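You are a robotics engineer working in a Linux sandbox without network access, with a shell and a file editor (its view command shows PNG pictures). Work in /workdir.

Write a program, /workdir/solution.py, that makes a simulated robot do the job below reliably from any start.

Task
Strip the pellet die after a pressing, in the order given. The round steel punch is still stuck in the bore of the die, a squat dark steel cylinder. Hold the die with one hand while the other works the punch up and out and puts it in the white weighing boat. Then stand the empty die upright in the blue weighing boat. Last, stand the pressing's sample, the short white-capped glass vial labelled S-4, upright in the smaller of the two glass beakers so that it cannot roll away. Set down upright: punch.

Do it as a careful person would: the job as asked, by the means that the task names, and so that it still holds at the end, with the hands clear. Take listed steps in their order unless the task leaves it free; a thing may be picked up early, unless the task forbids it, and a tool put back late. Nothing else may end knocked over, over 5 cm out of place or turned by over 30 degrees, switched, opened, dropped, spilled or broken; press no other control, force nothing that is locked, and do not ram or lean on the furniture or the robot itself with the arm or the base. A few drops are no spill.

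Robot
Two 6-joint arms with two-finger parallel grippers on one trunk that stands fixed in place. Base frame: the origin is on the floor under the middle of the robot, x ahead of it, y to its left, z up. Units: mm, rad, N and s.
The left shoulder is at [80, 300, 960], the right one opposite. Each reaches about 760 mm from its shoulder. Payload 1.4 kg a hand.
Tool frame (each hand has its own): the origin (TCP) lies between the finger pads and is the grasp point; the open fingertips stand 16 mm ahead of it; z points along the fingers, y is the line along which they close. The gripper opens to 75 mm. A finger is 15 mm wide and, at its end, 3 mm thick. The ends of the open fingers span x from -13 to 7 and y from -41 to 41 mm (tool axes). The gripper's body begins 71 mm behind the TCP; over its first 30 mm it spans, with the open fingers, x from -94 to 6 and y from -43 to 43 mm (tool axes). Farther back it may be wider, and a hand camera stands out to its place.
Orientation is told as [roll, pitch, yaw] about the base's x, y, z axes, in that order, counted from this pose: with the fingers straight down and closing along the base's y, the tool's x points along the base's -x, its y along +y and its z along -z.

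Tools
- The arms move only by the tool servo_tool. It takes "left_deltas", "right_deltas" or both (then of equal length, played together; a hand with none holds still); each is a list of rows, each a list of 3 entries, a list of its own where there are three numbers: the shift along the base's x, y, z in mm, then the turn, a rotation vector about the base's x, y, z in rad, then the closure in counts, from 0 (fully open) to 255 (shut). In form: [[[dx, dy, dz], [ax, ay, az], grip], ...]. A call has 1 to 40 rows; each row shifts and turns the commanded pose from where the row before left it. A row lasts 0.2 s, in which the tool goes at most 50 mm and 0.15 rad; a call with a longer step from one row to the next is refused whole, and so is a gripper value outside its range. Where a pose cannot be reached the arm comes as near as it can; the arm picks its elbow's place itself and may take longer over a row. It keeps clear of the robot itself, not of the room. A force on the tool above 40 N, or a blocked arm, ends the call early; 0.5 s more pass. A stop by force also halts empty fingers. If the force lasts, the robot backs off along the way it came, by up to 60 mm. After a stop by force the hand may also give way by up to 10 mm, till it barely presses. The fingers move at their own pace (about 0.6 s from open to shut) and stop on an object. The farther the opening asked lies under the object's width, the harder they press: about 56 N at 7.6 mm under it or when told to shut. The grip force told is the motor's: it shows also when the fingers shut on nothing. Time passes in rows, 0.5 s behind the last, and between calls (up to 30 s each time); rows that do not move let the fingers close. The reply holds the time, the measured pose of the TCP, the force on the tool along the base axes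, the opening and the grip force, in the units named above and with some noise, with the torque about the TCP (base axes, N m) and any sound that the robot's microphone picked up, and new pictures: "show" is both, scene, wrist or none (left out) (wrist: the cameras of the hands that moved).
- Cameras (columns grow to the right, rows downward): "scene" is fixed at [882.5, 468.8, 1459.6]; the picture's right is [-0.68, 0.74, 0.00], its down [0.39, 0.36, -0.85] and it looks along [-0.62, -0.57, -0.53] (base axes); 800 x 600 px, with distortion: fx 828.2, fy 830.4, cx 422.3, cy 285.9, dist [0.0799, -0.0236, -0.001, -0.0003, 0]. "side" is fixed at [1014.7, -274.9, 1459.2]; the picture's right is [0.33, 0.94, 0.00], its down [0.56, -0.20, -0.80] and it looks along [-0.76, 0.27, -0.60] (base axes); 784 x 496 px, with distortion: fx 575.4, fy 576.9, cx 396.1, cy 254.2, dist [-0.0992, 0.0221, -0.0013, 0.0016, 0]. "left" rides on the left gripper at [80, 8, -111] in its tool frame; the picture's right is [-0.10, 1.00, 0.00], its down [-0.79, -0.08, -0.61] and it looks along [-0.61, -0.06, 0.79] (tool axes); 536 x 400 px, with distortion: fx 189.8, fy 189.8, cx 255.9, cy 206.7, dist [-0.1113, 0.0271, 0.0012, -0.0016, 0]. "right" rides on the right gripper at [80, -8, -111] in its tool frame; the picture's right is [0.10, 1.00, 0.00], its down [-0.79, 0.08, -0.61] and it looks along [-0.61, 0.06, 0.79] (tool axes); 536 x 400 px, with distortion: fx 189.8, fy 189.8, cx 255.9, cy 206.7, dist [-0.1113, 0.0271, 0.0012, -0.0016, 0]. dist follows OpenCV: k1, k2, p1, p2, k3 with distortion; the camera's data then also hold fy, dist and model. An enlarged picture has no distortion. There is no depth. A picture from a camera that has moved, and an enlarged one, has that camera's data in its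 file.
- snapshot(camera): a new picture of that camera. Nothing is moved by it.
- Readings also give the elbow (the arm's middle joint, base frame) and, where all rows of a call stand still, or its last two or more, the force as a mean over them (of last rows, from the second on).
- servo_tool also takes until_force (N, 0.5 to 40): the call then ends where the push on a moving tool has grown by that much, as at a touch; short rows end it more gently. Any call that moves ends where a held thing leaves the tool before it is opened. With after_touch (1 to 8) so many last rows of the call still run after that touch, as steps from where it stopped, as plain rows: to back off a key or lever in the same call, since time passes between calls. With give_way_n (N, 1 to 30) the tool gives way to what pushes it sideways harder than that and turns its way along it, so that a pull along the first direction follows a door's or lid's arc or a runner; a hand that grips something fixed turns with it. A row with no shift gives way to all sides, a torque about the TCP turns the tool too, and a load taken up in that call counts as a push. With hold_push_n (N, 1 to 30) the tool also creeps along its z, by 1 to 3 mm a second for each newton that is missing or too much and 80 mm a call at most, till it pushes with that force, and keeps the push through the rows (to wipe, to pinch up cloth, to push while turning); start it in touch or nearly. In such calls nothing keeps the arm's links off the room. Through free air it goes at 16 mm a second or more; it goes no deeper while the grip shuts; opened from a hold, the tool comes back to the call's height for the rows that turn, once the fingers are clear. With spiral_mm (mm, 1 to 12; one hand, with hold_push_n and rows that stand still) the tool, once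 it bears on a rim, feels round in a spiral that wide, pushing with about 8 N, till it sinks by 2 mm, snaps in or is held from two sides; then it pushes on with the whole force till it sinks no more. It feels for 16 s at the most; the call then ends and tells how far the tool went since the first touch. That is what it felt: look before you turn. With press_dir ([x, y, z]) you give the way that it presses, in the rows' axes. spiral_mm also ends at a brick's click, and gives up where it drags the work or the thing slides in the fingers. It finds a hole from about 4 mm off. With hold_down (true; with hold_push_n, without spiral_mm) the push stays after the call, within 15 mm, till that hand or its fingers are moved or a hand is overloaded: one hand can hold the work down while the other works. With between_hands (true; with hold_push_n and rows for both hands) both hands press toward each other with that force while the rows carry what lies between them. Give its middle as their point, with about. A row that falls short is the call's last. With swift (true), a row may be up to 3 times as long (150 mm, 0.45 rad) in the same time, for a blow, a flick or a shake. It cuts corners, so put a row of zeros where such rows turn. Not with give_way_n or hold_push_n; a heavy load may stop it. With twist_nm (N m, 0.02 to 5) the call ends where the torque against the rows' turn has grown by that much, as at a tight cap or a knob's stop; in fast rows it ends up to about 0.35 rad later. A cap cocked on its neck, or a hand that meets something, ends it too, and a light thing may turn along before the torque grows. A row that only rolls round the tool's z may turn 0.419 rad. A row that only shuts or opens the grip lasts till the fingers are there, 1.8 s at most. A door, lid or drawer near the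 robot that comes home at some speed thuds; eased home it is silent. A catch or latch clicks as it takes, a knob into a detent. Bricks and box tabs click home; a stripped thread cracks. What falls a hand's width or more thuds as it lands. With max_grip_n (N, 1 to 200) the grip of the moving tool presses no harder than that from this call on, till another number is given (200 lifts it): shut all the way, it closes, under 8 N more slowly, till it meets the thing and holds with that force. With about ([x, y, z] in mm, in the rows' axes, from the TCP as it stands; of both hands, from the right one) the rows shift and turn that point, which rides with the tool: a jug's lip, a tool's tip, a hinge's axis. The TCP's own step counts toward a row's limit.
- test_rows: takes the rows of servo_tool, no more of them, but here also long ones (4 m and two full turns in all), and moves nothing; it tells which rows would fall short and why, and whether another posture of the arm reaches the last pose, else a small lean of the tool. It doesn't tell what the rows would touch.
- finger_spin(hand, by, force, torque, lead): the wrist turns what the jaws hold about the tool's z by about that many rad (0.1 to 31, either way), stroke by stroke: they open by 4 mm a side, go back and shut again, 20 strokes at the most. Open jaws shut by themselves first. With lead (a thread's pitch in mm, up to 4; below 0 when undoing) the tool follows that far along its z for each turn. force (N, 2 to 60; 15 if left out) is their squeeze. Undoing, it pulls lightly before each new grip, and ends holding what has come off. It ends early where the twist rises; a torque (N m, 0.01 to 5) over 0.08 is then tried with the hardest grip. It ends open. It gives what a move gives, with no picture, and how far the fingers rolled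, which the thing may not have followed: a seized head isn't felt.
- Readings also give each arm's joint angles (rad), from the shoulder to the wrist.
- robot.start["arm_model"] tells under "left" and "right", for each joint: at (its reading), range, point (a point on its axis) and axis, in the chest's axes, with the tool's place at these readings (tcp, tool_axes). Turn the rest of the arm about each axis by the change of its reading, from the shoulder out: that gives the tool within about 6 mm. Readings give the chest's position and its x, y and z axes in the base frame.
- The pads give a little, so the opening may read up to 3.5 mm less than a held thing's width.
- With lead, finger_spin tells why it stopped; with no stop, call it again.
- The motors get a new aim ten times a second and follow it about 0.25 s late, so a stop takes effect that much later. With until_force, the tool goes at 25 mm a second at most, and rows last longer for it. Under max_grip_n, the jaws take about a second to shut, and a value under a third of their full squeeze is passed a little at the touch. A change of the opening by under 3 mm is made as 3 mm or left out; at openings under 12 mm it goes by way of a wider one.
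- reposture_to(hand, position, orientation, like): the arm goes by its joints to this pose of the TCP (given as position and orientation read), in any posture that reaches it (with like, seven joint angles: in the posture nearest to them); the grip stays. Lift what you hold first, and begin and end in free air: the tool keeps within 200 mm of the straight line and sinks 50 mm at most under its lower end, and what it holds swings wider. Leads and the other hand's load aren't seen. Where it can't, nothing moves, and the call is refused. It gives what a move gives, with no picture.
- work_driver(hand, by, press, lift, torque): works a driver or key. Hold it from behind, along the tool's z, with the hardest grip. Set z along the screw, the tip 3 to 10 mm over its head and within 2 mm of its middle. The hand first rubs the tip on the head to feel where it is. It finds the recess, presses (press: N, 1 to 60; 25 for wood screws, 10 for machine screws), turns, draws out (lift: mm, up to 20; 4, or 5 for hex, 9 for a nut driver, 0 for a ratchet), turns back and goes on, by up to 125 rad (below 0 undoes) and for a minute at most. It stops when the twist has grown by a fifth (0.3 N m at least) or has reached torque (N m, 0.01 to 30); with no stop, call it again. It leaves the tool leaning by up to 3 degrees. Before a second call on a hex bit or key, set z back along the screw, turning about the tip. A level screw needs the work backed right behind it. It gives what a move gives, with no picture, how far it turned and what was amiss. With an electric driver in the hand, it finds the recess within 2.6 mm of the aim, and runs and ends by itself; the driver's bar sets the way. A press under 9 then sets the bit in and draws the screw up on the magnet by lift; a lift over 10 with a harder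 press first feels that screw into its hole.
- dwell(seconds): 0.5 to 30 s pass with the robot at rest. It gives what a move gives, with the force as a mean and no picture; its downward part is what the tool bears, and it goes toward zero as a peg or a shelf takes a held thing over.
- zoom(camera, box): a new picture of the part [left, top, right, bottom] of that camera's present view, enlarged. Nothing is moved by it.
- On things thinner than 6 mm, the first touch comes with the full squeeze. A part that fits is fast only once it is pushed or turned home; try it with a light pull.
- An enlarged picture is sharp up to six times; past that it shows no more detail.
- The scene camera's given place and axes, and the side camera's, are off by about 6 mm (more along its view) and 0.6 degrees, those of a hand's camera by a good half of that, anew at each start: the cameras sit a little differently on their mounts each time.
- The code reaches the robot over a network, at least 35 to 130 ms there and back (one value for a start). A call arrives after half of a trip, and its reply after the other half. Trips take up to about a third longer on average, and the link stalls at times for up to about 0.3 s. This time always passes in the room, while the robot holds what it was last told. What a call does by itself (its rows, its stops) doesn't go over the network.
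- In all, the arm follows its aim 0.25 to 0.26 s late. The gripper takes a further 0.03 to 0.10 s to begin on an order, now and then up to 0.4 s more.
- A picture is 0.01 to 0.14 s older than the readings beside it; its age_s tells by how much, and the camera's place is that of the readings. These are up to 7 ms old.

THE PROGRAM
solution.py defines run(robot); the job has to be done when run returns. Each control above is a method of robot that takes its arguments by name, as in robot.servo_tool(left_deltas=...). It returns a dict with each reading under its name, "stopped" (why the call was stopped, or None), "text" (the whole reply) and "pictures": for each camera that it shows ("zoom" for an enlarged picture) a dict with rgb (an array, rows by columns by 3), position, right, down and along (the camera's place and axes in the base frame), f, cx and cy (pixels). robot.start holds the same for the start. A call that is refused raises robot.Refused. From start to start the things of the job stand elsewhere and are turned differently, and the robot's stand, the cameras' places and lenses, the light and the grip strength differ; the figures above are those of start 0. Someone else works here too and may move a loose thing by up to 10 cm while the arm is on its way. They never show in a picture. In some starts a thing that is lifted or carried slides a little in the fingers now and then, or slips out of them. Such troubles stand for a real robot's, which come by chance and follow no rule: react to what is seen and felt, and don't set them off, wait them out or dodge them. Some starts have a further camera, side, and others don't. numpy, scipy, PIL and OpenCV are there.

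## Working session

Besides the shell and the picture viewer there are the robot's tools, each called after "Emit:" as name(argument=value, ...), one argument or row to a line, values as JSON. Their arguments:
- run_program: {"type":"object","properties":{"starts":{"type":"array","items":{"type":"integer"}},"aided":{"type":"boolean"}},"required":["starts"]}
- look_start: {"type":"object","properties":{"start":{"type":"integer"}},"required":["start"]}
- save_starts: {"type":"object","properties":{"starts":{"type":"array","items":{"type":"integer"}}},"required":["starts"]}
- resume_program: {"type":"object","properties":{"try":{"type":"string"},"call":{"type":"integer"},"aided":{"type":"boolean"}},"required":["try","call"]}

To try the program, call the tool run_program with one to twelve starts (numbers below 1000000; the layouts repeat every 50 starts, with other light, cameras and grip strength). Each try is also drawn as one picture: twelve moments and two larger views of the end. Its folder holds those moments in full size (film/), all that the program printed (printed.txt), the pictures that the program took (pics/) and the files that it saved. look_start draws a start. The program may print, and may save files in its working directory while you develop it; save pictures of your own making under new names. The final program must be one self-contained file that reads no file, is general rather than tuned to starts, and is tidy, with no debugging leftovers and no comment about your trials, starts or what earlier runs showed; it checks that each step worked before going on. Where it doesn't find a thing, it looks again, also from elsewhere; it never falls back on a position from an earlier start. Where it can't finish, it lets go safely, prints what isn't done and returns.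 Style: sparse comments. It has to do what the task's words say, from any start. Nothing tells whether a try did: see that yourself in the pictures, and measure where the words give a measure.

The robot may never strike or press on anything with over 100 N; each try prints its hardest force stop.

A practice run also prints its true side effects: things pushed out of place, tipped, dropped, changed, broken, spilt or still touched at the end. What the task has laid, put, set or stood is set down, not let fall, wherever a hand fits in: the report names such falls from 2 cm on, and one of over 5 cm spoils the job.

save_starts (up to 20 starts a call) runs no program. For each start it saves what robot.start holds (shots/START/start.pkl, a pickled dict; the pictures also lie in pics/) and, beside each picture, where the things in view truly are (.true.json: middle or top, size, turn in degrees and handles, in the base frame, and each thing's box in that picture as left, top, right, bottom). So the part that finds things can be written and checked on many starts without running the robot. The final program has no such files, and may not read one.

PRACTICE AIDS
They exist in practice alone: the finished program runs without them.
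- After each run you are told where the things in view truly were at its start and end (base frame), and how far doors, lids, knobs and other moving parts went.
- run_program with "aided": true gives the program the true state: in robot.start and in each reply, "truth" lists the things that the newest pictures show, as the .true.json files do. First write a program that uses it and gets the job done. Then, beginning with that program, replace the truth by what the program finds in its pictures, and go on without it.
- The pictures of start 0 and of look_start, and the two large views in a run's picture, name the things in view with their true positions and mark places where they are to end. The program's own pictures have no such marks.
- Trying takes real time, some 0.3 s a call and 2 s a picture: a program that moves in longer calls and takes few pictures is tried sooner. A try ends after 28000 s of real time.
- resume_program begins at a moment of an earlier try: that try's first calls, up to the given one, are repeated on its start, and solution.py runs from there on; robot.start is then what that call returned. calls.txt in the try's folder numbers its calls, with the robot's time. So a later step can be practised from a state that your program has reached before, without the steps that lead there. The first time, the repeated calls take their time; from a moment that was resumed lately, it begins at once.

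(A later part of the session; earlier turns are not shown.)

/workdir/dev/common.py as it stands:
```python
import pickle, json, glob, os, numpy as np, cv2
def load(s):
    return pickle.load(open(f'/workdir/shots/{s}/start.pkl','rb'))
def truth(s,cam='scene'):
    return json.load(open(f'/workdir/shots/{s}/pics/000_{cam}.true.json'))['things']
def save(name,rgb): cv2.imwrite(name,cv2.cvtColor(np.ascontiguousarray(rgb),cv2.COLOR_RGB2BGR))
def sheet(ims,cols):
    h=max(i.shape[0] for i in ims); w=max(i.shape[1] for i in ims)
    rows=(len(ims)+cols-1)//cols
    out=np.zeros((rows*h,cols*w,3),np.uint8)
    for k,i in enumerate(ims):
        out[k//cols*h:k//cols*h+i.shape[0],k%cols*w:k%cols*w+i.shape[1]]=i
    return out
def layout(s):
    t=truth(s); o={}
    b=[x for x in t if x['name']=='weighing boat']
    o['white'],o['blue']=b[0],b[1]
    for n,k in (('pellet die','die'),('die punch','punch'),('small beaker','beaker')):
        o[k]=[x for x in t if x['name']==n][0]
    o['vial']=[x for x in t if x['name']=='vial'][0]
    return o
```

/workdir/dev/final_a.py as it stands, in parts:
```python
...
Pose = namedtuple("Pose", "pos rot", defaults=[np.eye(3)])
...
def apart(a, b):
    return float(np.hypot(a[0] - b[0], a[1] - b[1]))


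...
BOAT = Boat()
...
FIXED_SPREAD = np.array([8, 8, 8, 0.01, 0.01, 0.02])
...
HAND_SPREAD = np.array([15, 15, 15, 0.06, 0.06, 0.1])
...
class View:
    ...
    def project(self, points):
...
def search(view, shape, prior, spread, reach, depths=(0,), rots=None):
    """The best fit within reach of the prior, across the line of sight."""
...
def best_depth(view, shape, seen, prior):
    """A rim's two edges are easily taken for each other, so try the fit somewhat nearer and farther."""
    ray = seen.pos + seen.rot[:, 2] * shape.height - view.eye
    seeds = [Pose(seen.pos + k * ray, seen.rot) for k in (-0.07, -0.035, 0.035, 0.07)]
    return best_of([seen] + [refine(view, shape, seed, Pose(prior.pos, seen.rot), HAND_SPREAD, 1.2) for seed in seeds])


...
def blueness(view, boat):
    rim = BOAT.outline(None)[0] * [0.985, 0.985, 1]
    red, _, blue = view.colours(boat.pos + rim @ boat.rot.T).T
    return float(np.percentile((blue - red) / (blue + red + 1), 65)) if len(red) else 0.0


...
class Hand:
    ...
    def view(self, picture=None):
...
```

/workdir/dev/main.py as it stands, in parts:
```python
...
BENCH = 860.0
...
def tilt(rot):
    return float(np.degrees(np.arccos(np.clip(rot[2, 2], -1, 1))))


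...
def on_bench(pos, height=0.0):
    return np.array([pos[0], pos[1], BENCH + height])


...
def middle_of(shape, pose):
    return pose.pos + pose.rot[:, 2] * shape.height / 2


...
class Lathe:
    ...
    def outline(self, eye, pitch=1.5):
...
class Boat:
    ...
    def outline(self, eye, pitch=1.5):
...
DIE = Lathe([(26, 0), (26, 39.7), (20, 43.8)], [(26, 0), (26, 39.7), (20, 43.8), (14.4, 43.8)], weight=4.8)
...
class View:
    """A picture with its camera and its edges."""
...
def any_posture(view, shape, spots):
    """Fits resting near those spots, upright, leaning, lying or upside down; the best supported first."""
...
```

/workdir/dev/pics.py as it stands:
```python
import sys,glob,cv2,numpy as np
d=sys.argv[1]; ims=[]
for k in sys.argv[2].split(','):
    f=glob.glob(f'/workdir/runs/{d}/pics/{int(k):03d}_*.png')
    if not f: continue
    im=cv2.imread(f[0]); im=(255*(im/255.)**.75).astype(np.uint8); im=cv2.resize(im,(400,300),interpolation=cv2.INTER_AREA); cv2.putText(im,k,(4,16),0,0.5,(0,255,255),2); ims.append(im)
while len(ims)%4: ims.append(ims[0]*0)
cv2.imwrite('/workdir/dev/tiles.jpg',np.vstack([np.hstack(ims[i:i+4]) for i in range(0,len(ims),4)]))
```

View /workdir/dev/tiles.jpg

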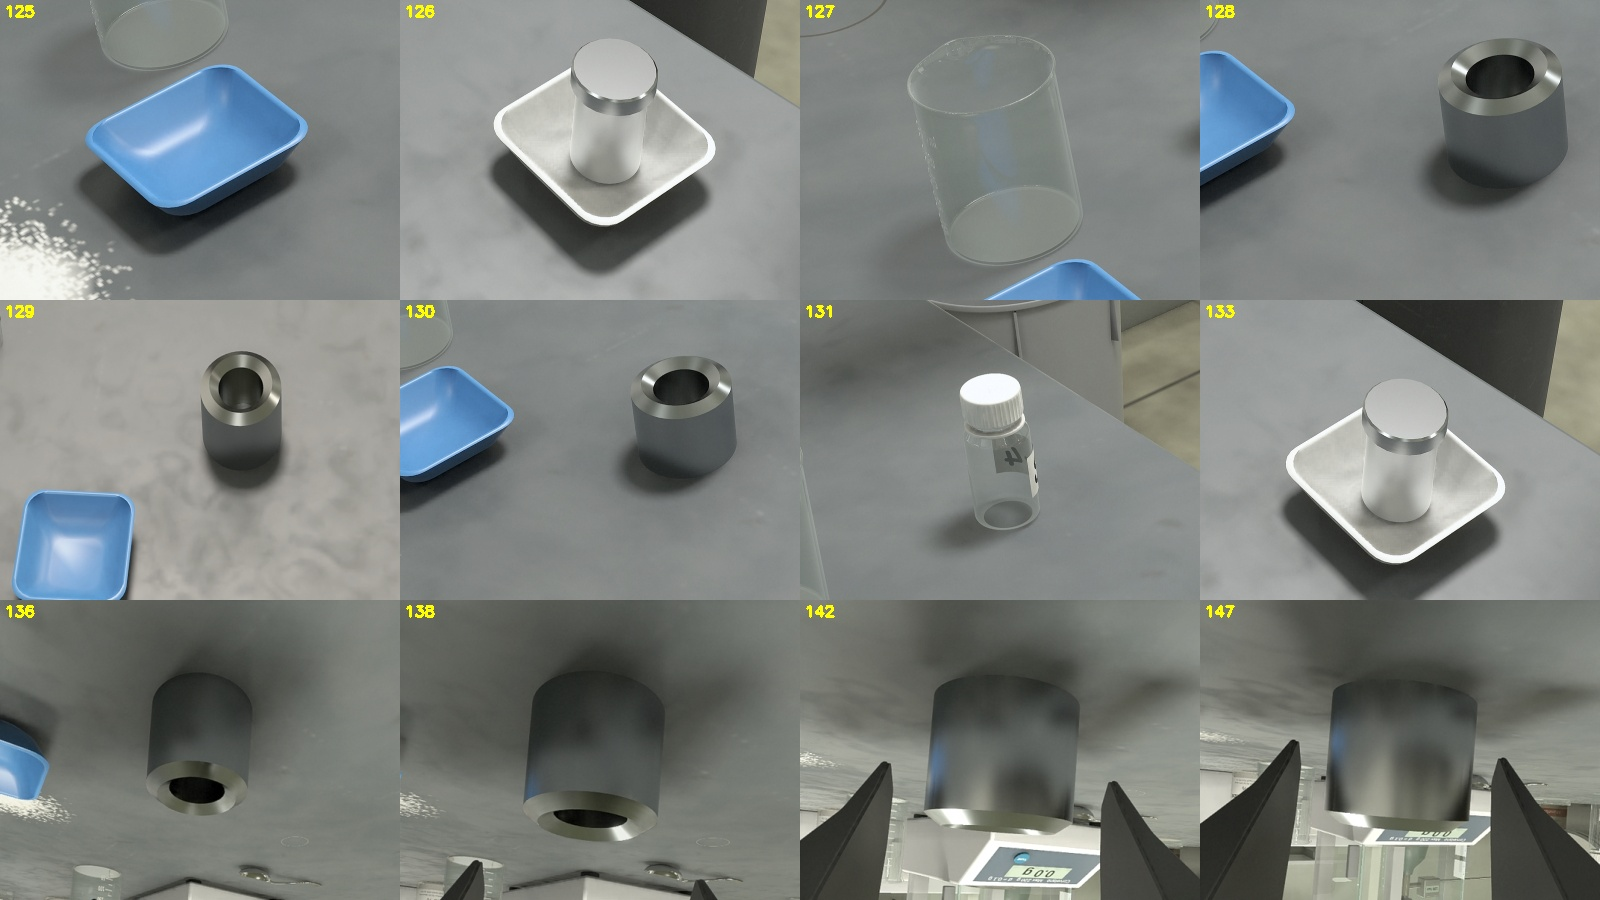

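```bash
cd /workdir && sed -n 196,426p solution.py
```

```text
class View:
    """A picture with its camera and its edges."""

    def __init__(self, picture):
        self.rgb = picture["rgb"]
        self.eye = np.array(picture["position"], float)
        self.axes = np.array([picture["right"], picture["down"], picture["along"]], float)
        self.focal = np.array([picture["f"], picture.get("fy", picture["f"])])
        self.centre = np.array([picture["cx"], picture["cy"]]) - 0.5
        self.dist = picture.get("dist")
        self.size = np.array(self.rgb.shape[1::-1])
        self.blurred = {}
        self.hidden = np.zeros(self.rgb.shape[:2], np.uint8)

    def project(self, points):
        q = (points - self.eye) @ self.axes.T
        xy = q[..., :2] / np.maximum(q[..., 2:], 1.0)
        if self.dist is not None:
            k1, k2, p1, p2, _ = self.dist
            x, y = np.clip(xy[..., 0], -3, 3), np.clip(xy[..., 1], -3, 3)
            r2 = x * x + y * y
            gain = 1 + k1 * np.minimum(r2, 3) + k2 * np.minimum(r2, 3) ** 2
            xy = np.stack([x * gain + 2 * p1 * x * y + p2 * (r2 + 2 * x * x),
                           y * gain + 2 * p2 * x * y + p1 * (r2 + 2 * y * y)], -1)
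        return xy * self.focal + self.centre

    def scale(self, point):
        return self.focal[0] / max((point - self.eye) @ self.axes[2], 20.0)

    def masks(self, uv):
        column, row = np.moveaxis(np.clip(uv, 0, self.size - 1).astype(int), -1, 0)
        return self.hidden[row, column] > 0

    def shows(self, uv, margin=3):
        return ((uv >= margin) & (uv < self.size - 1 - margin)).all(-1) & ~self.masks(uv)

    def hide(self, points):
        cv2.fillConvexPoly(self.hidden, cv2.convexHull(self.project(points).astype(np.int32)), 1)

    def box(self, point, radius):
        height = np.clip(radius * self.focal[0] / np.linalg.norm(point - self.eye), self.size[1] / 12, self.size[1] / 2 - 1)
        half = height * self.size / self.size[1]
        centre = np.clip(self.project(point), half, self.size - half)
        return [int(round(v)) for v in np.r_[centre - half, centre + half]]

    def colours(self, points):
        uv = self.project(points)
        column, row = uv[self.shows(uv)].astype(int).T
        return self.rgb[row, column].astype(float)

    @cached_property
    def gradient(self):
        image = cv2.GaussianBlur(np.log(self.rgb.astype(np.float32) + 40), (0, 0), 0.9)
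        return [cv2.Sobel(image, cv2.CV_32F, 1 - k, k, scale=1 / 8) for k in (0, 1)]

    @cached_property
    def noise(self):
        gx, gy = self.gradient
        return float(np.sqrt(np.percentile((gx * gx + gy * gy).sum(2), 35))) + 5e-4

    def field(self, blur):
        """Edge direction as a doubled angle, of length near 1 on any clear edge."""
        if not self.blurred:
            gx, gy = self.gradient
            xx, yy, xy = ((a * b).sum(2) for a, b in ((gx, gx), (gy, gy), (gx, gy)))
            self.blurred[0] = np.dstack([xx - yy, 2 * xy]) * ((1 - self.hidden) / (xx + yy + (3 * self.noise) ** 2))[..., None]
        blur = round(max(0.7, blur), 1)
        if blur not in self.blurred:
            field = cv2.GaussianBlur(self.blurred[0], (0, 0), blur)
            self.blurred[blur] = field / np.sqrt((field * field).sum(2, keepdims=True) + (0.8 / blur) ** 2)
        return self.blurred[blur]

    def trace(self, points, tangents):
        uv = self.project(points)
        t = unit(self.project(points + 0.1 * tangents) - uv)
        return uv, np.stack([-t[..., 1], t[..., 0]], -1)

    def nearest_edges(self, uv, normal, width):
        """Offset along each normal of the likeliest edge, and how clear it is."""
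        step = max(0.5, width / 6)
        offsets = np.arange(-15, 16) * step
        along = normal[:, ::-1] * [1, -1]
        line = uv[:, None] + offsets[None, :, None] * normal[:, None]
        across = beside = 0
        for shift in (-1.5, 0, 1.5):
            grid = (line + shift * along[:, None]).astype(np.float32)
            gx, gy = (cv2.remap(g, grid, None, cv2.INTER_LINEAR) for g in self.gradient)
            across = across + (gx * normal[:, None, :1] + gy * normal[:, None, 1:]) / 3
            beside = beside + (gx * along[:, None, :1] + gy * along[:, None, 1:]) / 3
        g, b = np.linalg.norm(across, axis=2), np.linalg.norm(beside, axis=2)
        clear = (g * g / (g * g + 10 * b * b + (2.5 * self.noise) ** 2))[:, 1:-1]
        before, here, after = g[:, :-2], g[:, 1:-1], g[:, 2:]
        peak = (here >= before) & (here > after)
        rank = peak * clear * here ** 0.25 * np.exp(-0.5 * (offsets[1:-1] / width) ** 2)
        pick = np.arange(len(uv)), rank.argmax(1)
        bend = np.minimum(before[pick] - 2 * here[pick] + after[pick], -1e-9)
        fine = np.clip(0.5 * (before[pick] - after[pick]) / bend, -0.5, 0.5)
        return offsets[1:-1][pick[1]] + fine * step, (peak * clear)[pick]


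def refine(view, shape, seed, prior, spread, start=2.5):
    """Fit the outline to the picture's edges."""
    pos, rot = seed.pos, seed.rot
    px = view.scale(pos)
    stiffness = np.diag(1 / np.square(spread))
    last = max(0.9, 0.35 * px)
    for width in np.r_[np.geomspace(max(start * px, 1.5 * last), last, 7), last, last]:
        local, tangents = shape.outline(rot.T @ (view.eye - pos))
        arm = local @ rot.T
        uv, normal = view.trace(pos + arm, tangents @ rot.T)
        seen = view.shows(uv)
        expected = max(seen.sum(), 0.65 * (~view.masks(uv)).sum(), 0.25 * len(uv))
        if seen.sum() < 20:
            return Sighting(pos, rot, 0.0)
        arm, uv, normal = arm[seen], uv[seen], normal[seen]
        offset, clear = view.nearest_edges(uv, normal, width)
        slope = np.stack([((view.project(pos + arm + 0.1 * e) - uv) * normal).sum(1) * 10 for e in np.eye(3)], 1)
        jacobian = np.c_[slope, np.cross(arm, slope)]
        lag = np.r_[prior.pos - pos, turn_of(prior.rot @ rot.T)]
        step = np.zeros(6)
        for _ in range(4):
            weight = clear / (1 + ((offset - jacobian @ step) / (0.7 * width)) ** 2) ** 2
            weighted = jacobian.T * weight * 0.3 / width ** 2
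            step = np.linalg.solve(weighted @ jacobian + stiffness, weighted @ offset + stiffness @ lag)
        pos, rot = pos + step[:3], turn(step[3:]) @ rot
    fits = clear * np.exp(-0.5 * ((offset - jacobian @ step) / last) ** 2)
    return Sighting(pos, rot, fits.sum() / expected)


def sweep(view, shape, places, rots, blur):
    """The outline's match at places that lie close together, and the best of the rotations at each."""
    middle = places.mean(0)
    field = view.field(blur * view.scale(middle))
    spots = view.project(places) - view.project(middle)
    scores = []
    for rot in rots:
        local, tangents = shape.outline(rot.T @ (view.eye - middle), pitch=3.5)
        uv, n = view.trace(middle + local @ rot.T, tangents @ rot.T)
        found = cv2.remap(field, (spots[:, None] + uv).astype(np.float32), None, cv2.INTER_LINEAR)
        doubled = np.c_[n[:, 0] ** 2 - n[:, 1] ** 2, 2 * n[:, 0] * n[:, 1]]
        scores.append(found.reshape(len(places), -1) @ doubled.ravel().astype(np.float32) / len(uv))
    return np.max(scores, 0), np.argmax(scores, 0)


def likeliest(view, shape, patches, rots, blur, count, spacing):
    scores, best_rot = map(np.concatenate, zip(*(sweep(view, shape, p, rots, blur) for p in patches)))
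    places, order, found = np.vstack(patches), np.argsort(-scores)[:6000], []
    while len(order) and len(found) < count:
        k = order[0]
        found.append(Sighting(places[k], rots[best_rot[k]], scores[k]))
        order = order[np.linalg.norm(places[order] - places[k], axis=1) > spacing]
    return found


def search(view, shape, prior, spread, reach, depths=(0,), rots=None):
    """The best fit within reach of the prior, across the line of sight."""
    ray = unit(prior.pos - view.eye)
    side = unit(np.cross(ray, view.axes[1]))
    steps = np.arange(-reach, reach + 0.1, 1.5)
    a, b = (m.reshape(-1, 1) for m in np.meshgrid(steps, steps))
    sheets = [prior.pos + a * side + b * np.cross(ray, side) + depth * ray for depth in depths]
    rots = rots or [prior.rot @ turn(UP * yaw) for yaw in shape.yaws]
    fits = [refine(view, shape, seed, Pose(prior.pos, seed.rot), spread)
            for seed in likeliest(view, shape, sheets, rots, 0.8, 4, 5)]
    return max(fits, key=lambda s: s.score)


def best_depth(view, shape, seen, prior):
    """A rim's two edges are easily taken for each other, so try the fit somewhat nearer and farther."""
    ray = seen.pos + seen.rot[:, 2] * shape.height - view.eye
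    seeds = [Pose(seen.pos + k * ray, seen.rot) for k in (-0.07, -0.035, 0.035, 0.07)]
    return best_of([seen] + [refine(view, shape, seed, Pose(prior.pos, seen.rot), HAND_SPREAD, 1.2) for seed in seeds])


def scan(view, shape, area, angle, count):
    """The likeliest poses of the shape in that area of the bench, if it is tipped by that many degrees."""
    rots = postures(angle) if angle else [turn(UP * yaw) for yaw in shape.yaws[::2]]
    cell = 2 * int(np.clip(np.linalg.norm(on_bench(area.mean(0)) - view.eye) / 28, 10, 30))
    steps = np.arange(1, cell, 2.0)
    patch = np.stack(np.meshgrid(steps, steps, [BENCH + from_foot(shape, rots[0])[2]]), -1).reshape(-1, 3)
    patches = [patch + [x, y, 0] for x in np.arange(*area[:, 0], cell) for y in np.arange(*area[:, 1], cell)]
    patches = [p for p in patches if view.shows(view.project(p.mean(0)), -40 * view.scale(p.mean(0)))]
    return likeliest(view, shape, patches, rots, 1.0, count, 25) if patches else []


def any_posture(view, shape, spots):
    """Fits resting near those spots, upright, leaning, lying or upside down; the best supported first."""
    steps = np.arange(-44, 45, 2.0)
    patch = np.stack(np.meshgrid(steps, steps, [0]), -1).reshape(-1, 3)
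    seeds = []
    for spot, (angle, count) in product(spots, ((0, 3), (20, 2), (40, 2), (57, 2), (73, 3), (LYING, 8), (105, 2), (180, 2))):
        found = [likeliest(view, shape, [spot + patch + from_foot(shape, rot)], [rot], 1.0, 3, 4) for rot in postures(angle)]
        seeds += sorted(chain(*found), key=lambda seed: -seed.score)[:count]
    fits = [refine(view, shape, seed, seed, LOOSE_SPREAD) for seed in seeds]
    fits += [refine(view, shape, seed, seed, STEADY_SPREAD) for seed in seeds if steady(seed.rot)]
    return sorted(fits, key=lambda fit: (0.35 - fit.score) * len(shape.outline(fit.rot.T @ (view.eye - fit.pos))[0]))


def best_of(sightings, enough=1.0):
    best = None
    for seen in filter(None, sightings):
        if best is None or seen.score > best.score:
            best = seen
        if best.score > enough:
            break
    return best


def blueness(view, boat):
    rim = BOAT.outline(None)[0] * [0.985, 0.985, 1]
    red, _, blue = view.colours(boat.pos + rim @ boat.rot.T).T
    return float(np.percentile((blue - red) / (blue + red + 1), 65)) if len(red) else 0.0


def white_capped(view, vial):
    cap = view.colours(placed(hull_of([(4, 54), (8, 57), (4, 60)]), vial)[:, :3])
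    return len(cap) > 0 and np.median(cap) > 1.2 * np.median(view.rgb)


# The arms. Joints: swing, shoulder, elbow, wrist pitch, wrist yaw, roll.

UPPER, FORE, LINK, CRANK = 264.0, 252.25, 74.0, 0.2402
WRIST = np.array([-44.0, 0.0, -166.3])
FINGERTIP = np.array([-0.5, 0.0, 16.0])
LOW = np.array([-2.5, -1.536, CRANK + 0.25, -1.536, -1.536, -2.059])
HIGH = np.array([2.5, 2.059, 3.054, 1.536, 1.536, 2.059])
PLAY = np.array([0.004, 0.008, 0.007, 0.007, 0.005, 0.005])
STIFFNESS = np.array([80.0, 80.0, 80.0, 10.0, 10.0, 10.0])
DOWN = np.diag([-1.0, 1.0, -1.0])
OPEN = 75.0
```

```bash
cd /workdir && cat > dev/t40.py <<'EOF'
import sys,json,glob; sys.path.insert(0,'/workdir/dev')
from main import *
np.set_printoptions(precision=2,suppress=True)
def load(run,k):
    f=glob.glob(f'/workdir/runs/{run}/pics/{k:03d}_*.png')[0]
    p=json.load(open(f[:-4]+'.json')); p['rgb']=cv2.imread(f)[...,::-1].copy(); return View(p)
def centre_spot(v,h):
    c=(v.size/2-0.5-v.centre)/v.focal; ray=np.r_[c,1]@v.axes
    return v.eye+ray*(BENCH+h-v.eye[2])/ray[2]
if __name__=='__main__':
    v=load('029_start49',130); s=on_bench(centre_spot(v,20)); print(s)
    for f in any_posture(v,DIE,[s])[:8]: print(f.pos,'tilt %.0f'%tilt(f.rot),'%.2f'%f.score,len(DIE.outline(f.rot.T@(v.eye-f.pos))[0]))
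    print()
    f=any_posture(v,DIE,[s])[0]
    for f in any_posture(v,DIE,[on_bench(middle_of(DIE,f))])[:8]: print(f.pos,'tilt %.0f'%tilt(f.rot),'%.2f'%f.score,len(DIE.outline(f.rot.T@(v.eye-f.pos))[0]))
EOF
python dev/t40.py; python dev/pics.py 029_start49 390,391,392,393,395,397,400,403,405,411,415,418,422,424,427,430,433,437,445,448
```

```text
[551.04 -30.53 860.  ]
[506.4  -17.51 903.65] tilt 180 0.84 241
[506.39 -17.53 903.63] tilt 180 0.84 241
[521.87   3.86 884.1 ] tilt 76 0.54 241
[520.05   5.38 884.19] tilt 76 0.47 241
[519.62   0.74 885.  ] tilt 86 0.47 241
[520.8    6.29 895.48] tilt 105 0.44 239
[517.95  -0.1  883.57] tilt 87 0.43 241
[519.46   0.51 885.92] tilt 90 0.43 241

[506.12 -17.62 863.96] tilt 0 0.69 384
[506.09 -17.66 863.93] tilt 0 0.69 384
[506.48 -17.4  903.76] tilt 180 0.84 241
[506.38 -17.55 903.61] tilt 180 0.84 241
[506.47 -17.42 903.74] tilt 180 0.84 241
[506.36 -17.57 903.59] tilt 180 0.84 241
[520.02   1.31 881.75] tilt 75 0.54 241
[521.92   3.93 884.17] tilt 76 0.54 241
```

View /workdir/dev/tiles.jpg

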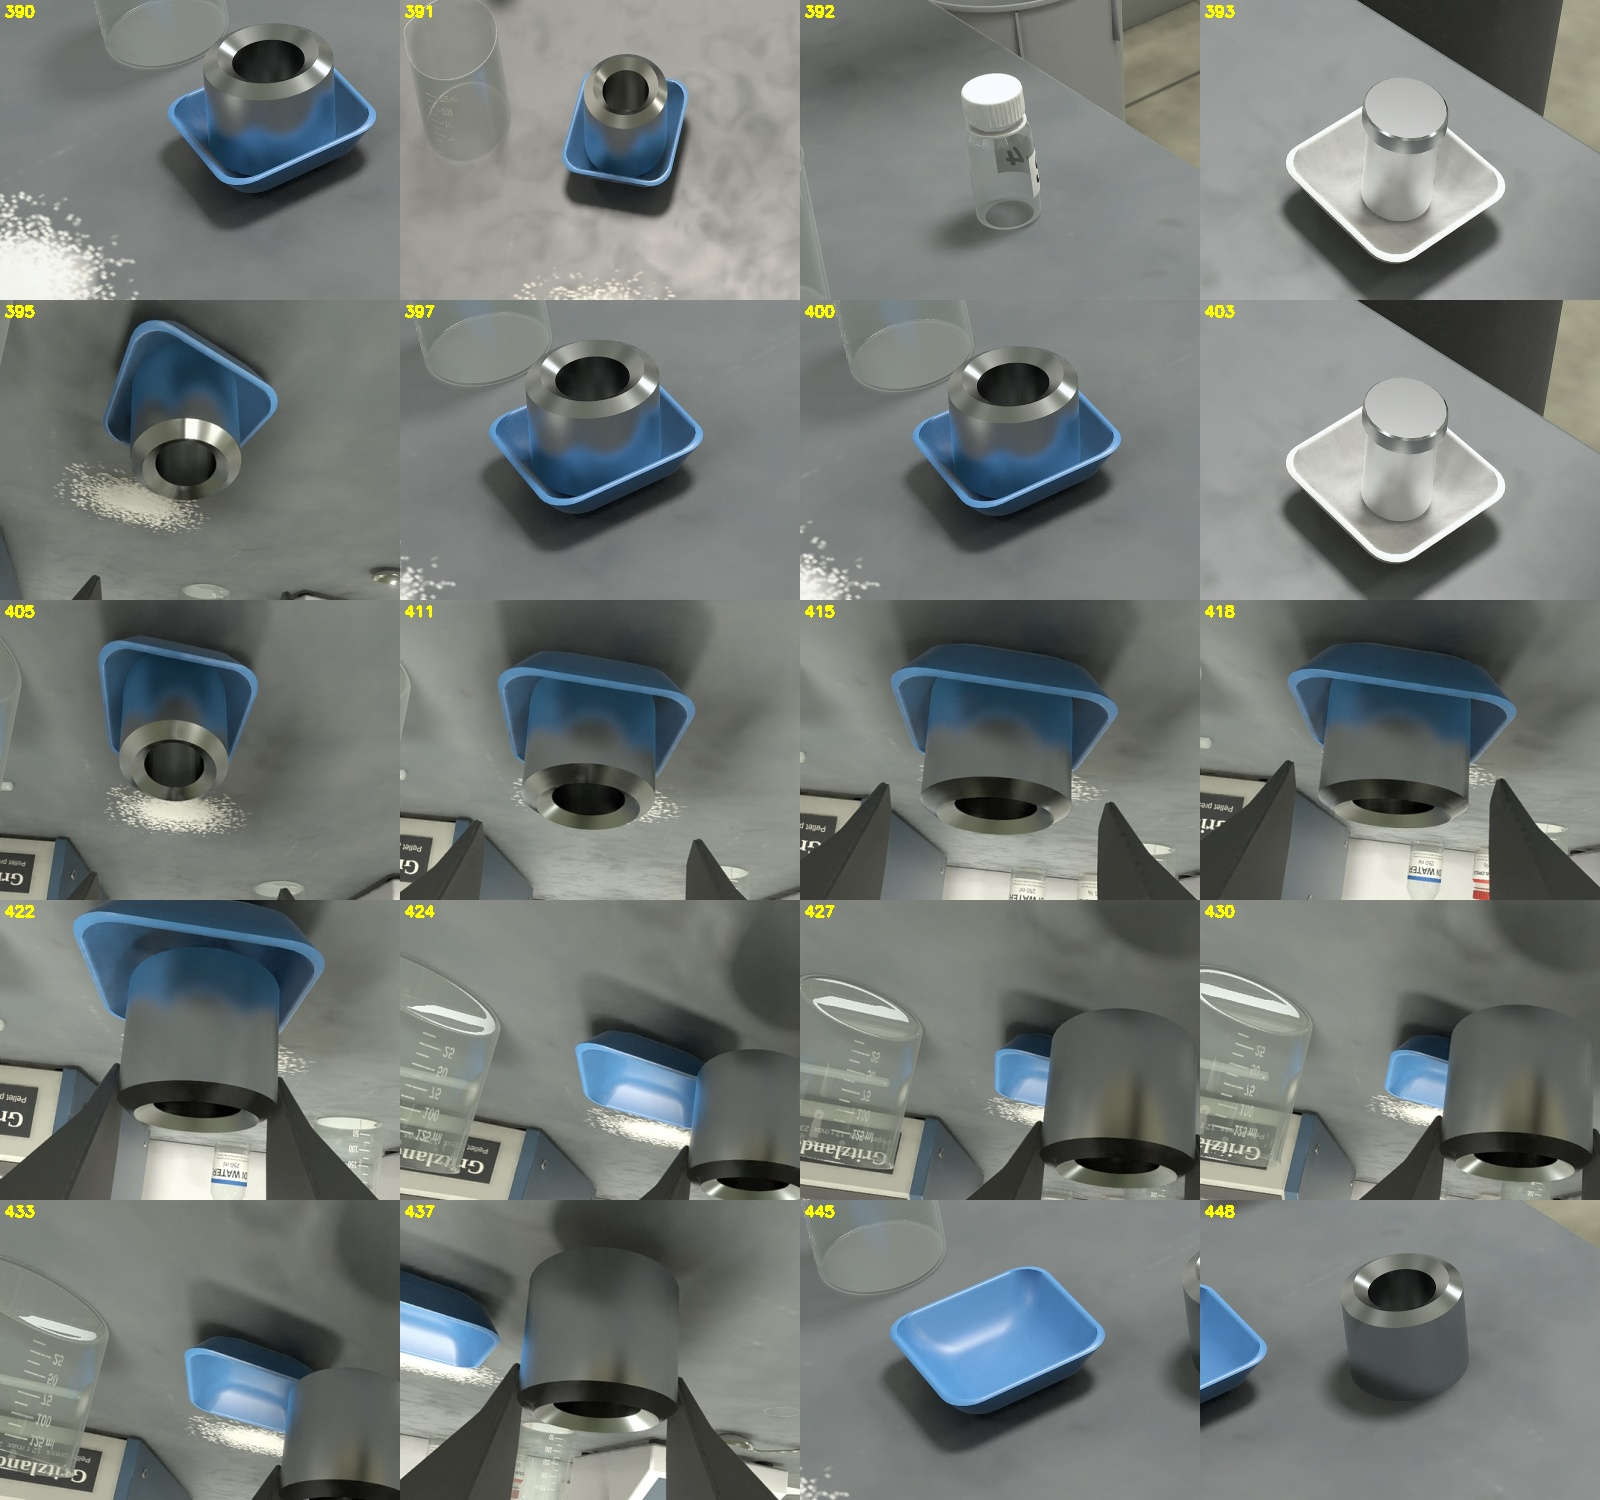

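```bash
cd /workdir && cat > dev/t41.py <<'EOF'
from t40 import *
from common import *
ims=[]
def overlay(view,shape,s,text):
    im=(255*(view.rgb/255.)**.75).astype(np.uint8).copy()
    local,_=shape.outline(s.rot.T@(view.eye-s.pos),pitch=2.5)
    for u in view.project(s.pos+local@s.rot.T): cv2.circle(im,(int(round(u[0])),int(round(u[1]))),1,(255,0,0),-1)
    im=cv2.resize(im,(400,300),interpolation=cv2.INTER_AREA)
    cv2.putText(im,text,(4,16),0,0.5,(255,255,0),2); return im
v=load('029_start49',445); s=on_bench(centre_spot(v,10)); boat=search(v,BOAT,Pose(s),FIXED_SPREAD,20); print(boat.pos,boat.score)
for k in (322,319,382,424,427,430,433,467,468,471,547,551):
    v=load('029_start49',k)
    where=Pose(on_bench(centre_spot(v,10)),boat.rot)
    seen=search(v,BOAT,where,HAND_SPREAD,30,np.linspace(-0.6,0.6,5)*30); seen=best_depth(v,BOAT,seen,where)
    print(k,'eye',v.eye,'where',where.pos,'seen',seen.pos,'%.2f tilt %.1f blue %.2f'%(seen.score,tilt(seen.rot),blueness(v,seen)),'elev %.0f'%np.degrees(np.arctan2(v.eye[2]-880,apart(v.eye,where.pos))))
    ims.append(overlay(v,BOAT,seen,f'{k} {seen.score:.2f}'))
cv2.imwrite('/workdir/dev/tiles.jpg',np.vstack([np.hstack(ims[i:i+4]) for i in range(0,len(ims),4)])[...,::-1])
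EOF
cd dev && python t41.py
```

```text
Traceback (most recent call last):
  File "/workdir/dev/t41.py", line 10, in <module>
    v=load('029_start49',445); s=on_bench(centre_spot(v,10)); boat=search(v,BOAT,Pose(s),FIXED_SPREAD,20); print(boat.pos,boat.score)
TypeError: load() takes 1 positional argument but 2 were given
```

View /workdir/dev/tiles.jpg

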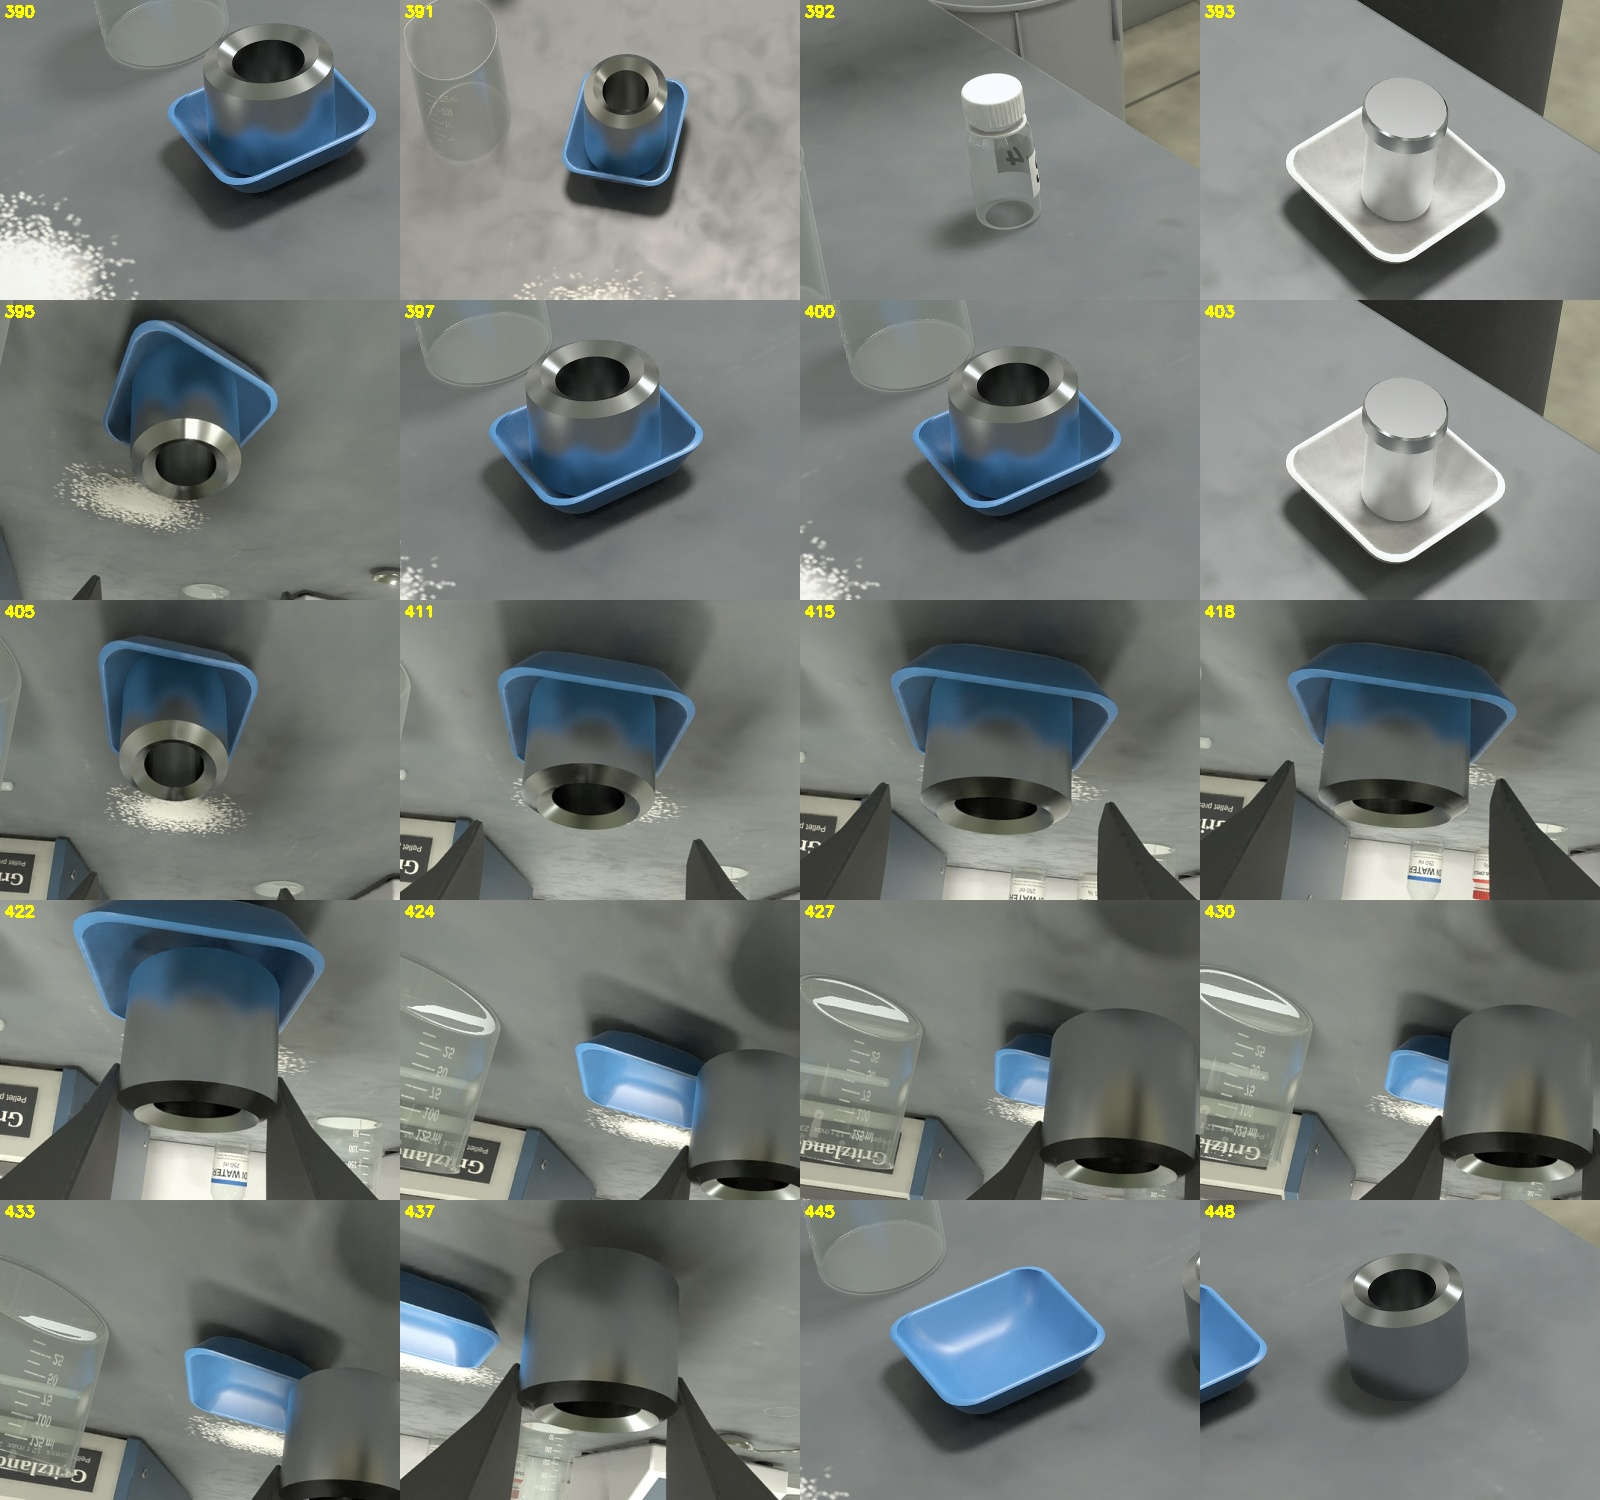

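```bash
cd /workdir/dev && sed -i '/^from common import \*/d' t41.py && python t41.py
```

```text
[ 569.12 -103.02  862.44] 0.7983986388898979
322 eye [ 497.7  105.9 1047.5] where [489.92  72.85 860.  ] seen [485.99  64.27 831.56] 0.28 tilt 2.7 blue -0.01 elev 79
319 eye [376.4  13.6 917.9] where [ 575.26 -165.87  860.  ] seen [ 585.89 -159.    892.85] 0.65 tilt 3.5 blue -0.06 elev 8
382 eye [395.2 -89.5 971.7] where [ 569.07 -121.06  860.  ] seen [ 580.39 -132.38  859.19] 0.35 tilt 2.5 blue 0.31 elev 27
424 eye [390.8 -90.2 961.2] where [ 549.01 -136.1   860.  ] seen [ 551.52 -120.18  865.99] 0.37 tilt 4.1 blue 0.21 elev 26
427 eye [ 358.1 -104.5  963.9] where [ 547.5  -143.98  860.  ] seen [ 559.64 -155.59  859.22] 0.24 tilt 4.4 blue 0.17 elev 23
430 eye [ 360.7 -119.7  963.5] where [ 546.47 -143.78  860.  ] seen [ 556.31 -153.33  880.64] 0.22 tilt 2.8 blue -0.01 elev 24
433 eye [386.1 -95.3 968.3] where [ 543.81 -138.12  860.  ] seen [ 551.01 -127.47  865.96] 0.33 tilt 1.4 blue 0.24 elev 28
467 eye [ 389.4 -118.4  991.4] where [ 560.26 -123.22  860.  ] seen [ 571.71 -115.4   856.18] 0.50 tilt 1.4 blue 0.30 elev 33
468 eye [ 389.5 -118.4  991.3] where [557.94 -62.04 860.  ] seen [553.28 -68.29 886.2 ] 0.20 tilt 2.7 blue -0.02 elev 32
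471 eye [ 471.  -148.   983.2] where [ 568.34 -114.49  860.  ] seen [ 573.61 -108.57  857.31] 0.51 tilt 2.1 blue 0.44 elev 45
547 eye [ 441.8 -299.  1000.4] where [ 626.88 -339.17  860.  ] seen [ 646.13 -354.9   867.13] 0.28 tilt 4.1 blue -0.02 elev 32
551 eye [ 413.  -383.7  933. ] where [ 530.62 -407.43  860.  ] seen [ 525.74 -386.16  869.59] 0.22 tilt 4.3 blue 0.00 elev 24
```

```bash
cd /workdir && cat dev/margins.py | head -40; cat lg; cat lg2; for d in runs/02[1-9]*; do grep -h "Setback\|Stopped" $d/printed.txt | sed "s|^|$(basename $d) |"; done | grep -v "left the fingers" | cut -c1-130
```

```text
import sys,re,glob,collections,numpy as np
D=collections.defaultdict(list)
for pat in sys.argv[1:]:
  for f in sorted(glob.glob(f'/workdir/runs/{pat}*/log.txt')):
    run=f.split('/')[-2]; ctx=''
    for l in open(f):
        if '> from_above' in l: ctx='hunt'
        if '> approach' in l or '> put ' in l: ctx='sight'
        m=re.search(r'(look|held)\[(\d+)\] (\w+) (\w+) ([\d.]+)',l)
        if m and m[3] in('left','right') and ctx=='sight' and m[4]!='OpenFingers': D[m[1],re.sub(r'\d+','',m[4])].append((float(m[5]),run[4:],int(m[2])))
        m=re.search(r'arrived \[([^\]]*)\]',l)
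        if m: D['arrived','-'].append((-round(float(np.linalg.norm(np.array(m[1].split(),float))),1),run[4:],0))
for k,v in sorted(D.items()):
    v.sort(); print(k,len(v),'median %.2f'%v[len(v)//2][0],v[:4])
#!/bin/bash
# compact log view
cd /workdir/runs; for d in "$@"; do echo "== $d"; grep -vE ' at (left|right)|locate .* = True|> park|grip |calibrate|OpenFingers|look\[|held\[|> let_go|> set_down|weigh|> advance|> pick|> pull|> strip|dq ' $d/log.txt | sed 's/= None//; s/  */ /g' | cut -c1-230; done
#!/bin/bash
# very compact log view: lg2 RUN [from-pattern]
./lg $1 | awk "/${2:-cwd}/{f=1} f" | grep -vE '! (advance|set_upright|strip)|check_hold|arrived|MOVE off.*calls 1' | sed -E 's/take_stock blue boat (\[[^|]*) \| white boat (\[[^|]*) \|.*\| (die.*)/stock B\1 W\2 \3/; s/\(\[.*\]\) /  /; s/ 860\. ?\]/]/g' | awk '/study/{n++; if(n>4) next} !/study/{n=0} /plan_transfer/{m++; if(m>4) next} !/plan_transfer/{m=0} 1' | cut -c1-180
021_start11 Setback: the punch isn't where it was.
022_start25 Setback: the die isn't where it was.
022_start26 Setback: the die isn't where it was.
023_start32 Setback: the die isn't where it was.
023_start34 Setback: the fingers missed the vial.
023_start34 Setback: the vial doesn't go all the way down.
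023_start34 Setback: the vial doesn't go all the way down.
024_start34 Setback: the left hand doesn't get to its place.
025_start304 Setback: the die isn't where it was.
026_start307 Stopped because the vial isn't to be seen. Not done: vial into the small beaker.
026_start312 Setback: the vial isn't where it was.
026_start334 Setback: stopped in row 1 (left hand): the held thing left the tool; the commanded pose is now the measured one.
026_start411 Stopped because the punch isn't to be seen. Not done: punch into the white boat, die into the blue boat, vial into th
027_start411 Stopped because the vial isn't to be seen. Not done: die into the blue boat, vial into the small beaker.
027_start414 Setback: the die isn't where it was.
027_start415 Setback: the die isn't where it was.
028_start503 Setback: the punch isn't where it was.
028_start526 Setback: the die isn't where it was.
029_start49 Setback: the blue boat isn't where it was.
029_start49 Setback: stopped in row 2 (right hand): the arm was blocked; the commanded pose is now the measured one.
029_start49 Setback: the die isn't where it was.
029_start49 Setback: the blue boat isn't where it was.
029_start49 Setback: the blue boat isn't where it was.
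029_start49 Stopped because the vial isn't to be seen. Not done: vial into the small beaker.
```

```bash
cd /workdir && cat dev/faults.py; cat dev/plan.py; tail -12 dev/wrap.py; cat dev/common.py | head -40; nproc; free -g | head -2
```

```text
import os, re, main
from main import *
# start -> list of (thing, when, tip degrees); when: 'lift' (start of put), 'look' (after sight_vessel), 'over' (before set_down)
PLAN={
 106:[('punch','look',45),('vial','look',45)],
 107:[('punch','lift',0),('die','look',0),('vial','look',0)],
 108:[('punch','pulled',0),('die','look',55),('vial','over',0)],
 109:[('punch','over',0),('die','rim',0),('vial','lift',40)],
}
exec(open('/workdir/dev/plan.py').read()) if os.path.exists('/workdir/dev/plan.py') else None
def install(S,P):
    m=re.search(r'start(\d+)',os.getcwd()); todo=list(PLAN.get(int(m.group(1)),[])) if m else []
    def drop(job,hand,when):
        f=next((f for f in todo if hand.held and f[0]==hand.held.name and f[1]==when),None)
        if not f: return
        todo.remove(f); P('FAULT',f,'cargo',hand.cargo.pos)
        tip=np.radians(f[2])*(1 if lean_of(hand.pose.rot)<45 else -1); axis=np.cross(forward(hand.pose.rot),UP); n=int(abs(tip)/0.12)+1; Z=[0,0,0]
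        shift=forward(hand.pose.rot)*14 if when=='rim' else np.zeros(3)
        wide=int(255*(1-min(hand.width+12,75)/75))
        rows=[[[0,0,12*(when=='lift' and abs(tip)>0)],Z,255]]+[[(shift/n).tolist(),(axis*tip/n).tolist(),255]]*n+[[Z,Z,255]]*3+[[Z,Z,wide]]*4+[[[0,0,8],Z,wide]]*4+[[(-shift/n).tolist(),(-axis*tip/n).tolist(),wide]]*n+[[Z,Z,255]]*4
        r=job.robot.servo_tool(**{hand.name+'_deltas':rows})
        hand.aim=joints_for(hand.side,shifted(pose_for(hand.side,hand.aim),up=32)); hand.note(r)
        job.play({hand:hand.rows()})
    put,sv,sd,wg=Job.put,Job.sight_vessel,Job.set_down,Job.pull
    def put2(j,h,v): drop(j,h,'lift'); return put(j,h,v)
    def sv2(j,h,v):
        r=sv(j,h,v); drop(j,h,'look'); return r
    def sd2(j,h,*a): drop(j,h,'over'); drop(j,h,'rim'); return sd(j,h,*a)
    def wg2(j,h,*a):
        r=wg(j,h,*a)
        if any(f[1]=='pulled' for f in todo): j.move({h:[shifted(h.pose,up=8)]},13); drop(j,h,'pulled')
        return r
    Job.put,Job.sight_vessel,Job.set_down,Job.pull=put2,sv2,sd2,wg2
    route=Job.move
    def move2(j,paths,step=30.0,within=None):
        route(j,paths,step,within)
        if step==18 and within==4:
            for h in paths: drop(j,h,'high')
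    Job.move=move2
PLAN={}
        IMS.append(overlay(view,thing.shape,seen,f'{len(IMS)} {S["cam"]} study {thing.name} {seen.score:.2f}')); P(f'  study[{len(IMS)-1}]',S['cam'],thing.name,show(seen),truth_of(shape_name(thing.shape),seen))
    return _resting(self,view,thing,seen)
Job.resting=resting
try: import faults; faults.install(S,P)
except ImportError: pass
def run(robot):
    t=time.time(); import os; P('cwd',os.getcwd())
    try: main.run(Spy(robot))
    finally:
        P('end; real',round(time.time()-t),{k:round(S.get(k,0)) for k in ('servo_tool','zoom','snapshot')})
        for k in range(0,len(IMS),20): cv2.imwrite(f'looks{k//20}.jpg',cv2.cvtColor(sheet(IMS[k:k+20],5),cv2.COLOR_RGB2BGR))
        pickle.dump(REC,open('rec.pkl','wb'))
import pickle, json, glob, os, numpy as np, cv2
def load(s):
    return pickle.load(open(f'/workdir/shots/{s}/start.pkl','rb'))
def truth(s,cam='scene'):
    return json.load(open(f'/workdir/shots/{s}/pics/000_{cam}.true.json'))['things']
def save(name,rgb): cv2.imwrite(name,cv2.cvtColor(np.ascontiguousarray(rgb),cv2.COLOR_RGB2BGR))
def sheet(ims,cols):
    h=max(i.shape[0] for i in ims); w=max(i.shape[1] for i in ims)
    rows=(len(ims)+cols-1)//cols
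    out=np.zeros((rows*h,cols*w,3),np.uint8)
    for k,i in enumerate(ims):
        out[k//cols*h:k//cols*h+i.shape[0],k%cols*w:k%cols*w+i.shape[1]]=i
    return out
def layout(s):
    t=truth(s); o={}
    b=[x for x in t if x['name']=='weighing boat']
    o['white'],o['blue']=b[0],b[1]
    for n,k in (('pellet die','die'),('die punch','punch'),('small beaker','beaker')):
        o[k]=[x for x in t if x['name']==n][0]
    o['vial']=[x for x in t if x['name']=='vial'][0]
    return o
2
               total        used        free      shared  buff/cache   available
Mem:               3           0           3           0           0           3
```

```bash
cd /workdir && python dev/margins.py 02[1-7] 030 && python dev/pics.py 029_start49 210,219,223,225,242,256,259,261,264,279,292,296,467,471,472,485,488,508,512,527
```

```text
('arrived', '-') 259 median -1.10 [(-4.5, 'start20', 0), (-4.5, 'start34', 0), (-4.5, 'start411', 0), (-4.3, 'start11', 0)]
('held', 'DIE') 158 median 0.59 [(0.49, 'start19', 28), (0.51, 'start19', 30), (0.51, 'start302', 68), (0.51, 'start302', 70)]
('held', 'LABELLED_VIAL') 165 median 0.50 [(0.31, 'start18', 56), (0.32, 'start54', 89), (0.34, 'start18', 52), (0.35, 'start18', 54)]
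('held', 'LOADED') 29 median 0.62 [(0.56, 'start334', 34), (0.58, 'start30', 10), (0.59, 'start18', 10), (0.59, 'start18', 11)]
('held', 'PUNCH') 127 median 0.63 [(0.49, 'start37', 16), (0.5, 'start432', 25), (0.51, 'start37', 14), (0.52, 'start25', 21)]
('look', 'BEAKER') 101 median 0.63 [(0.42, 'start28', 70), (0.42, 'start312', 129), (0.43, 'start312', 46), (0.45, 'start34', 86)]
('look', 'BOAT') 210 median 0.77 [(0.25, 'start38', 46), (0.54, 'start26', 56), (0.58, 'start38', 50), (0.59, 'start300', 41)]
('look', 'DIE') 198 median 0.60 [(0.1, 'start304', 26), (0.14, 'start26', 41), (0.15, 'start415', 27), (0.17, 'start25', 31)]
('look', 'LOADED') 446 median 0.61 [(0.5, 'start37', 9), (0.51, 'start38', 30), (0.51, 'start54', 51), (0.52, 'start19', 12)]
('look', 'PUNCH') 74 median 0.69 [(0.22, 'start11', 46), (0.43, 'start411', 60), (0.48, 'start307', 23), (0.54, 'start11', 36)]
('look', 'VIAL') 209 median 0.65 [(0.35, 'start312', 72), (0.39, 'start312', 99), (0.43, 'start312', 112), (0.43, 'start312', 115)]
```

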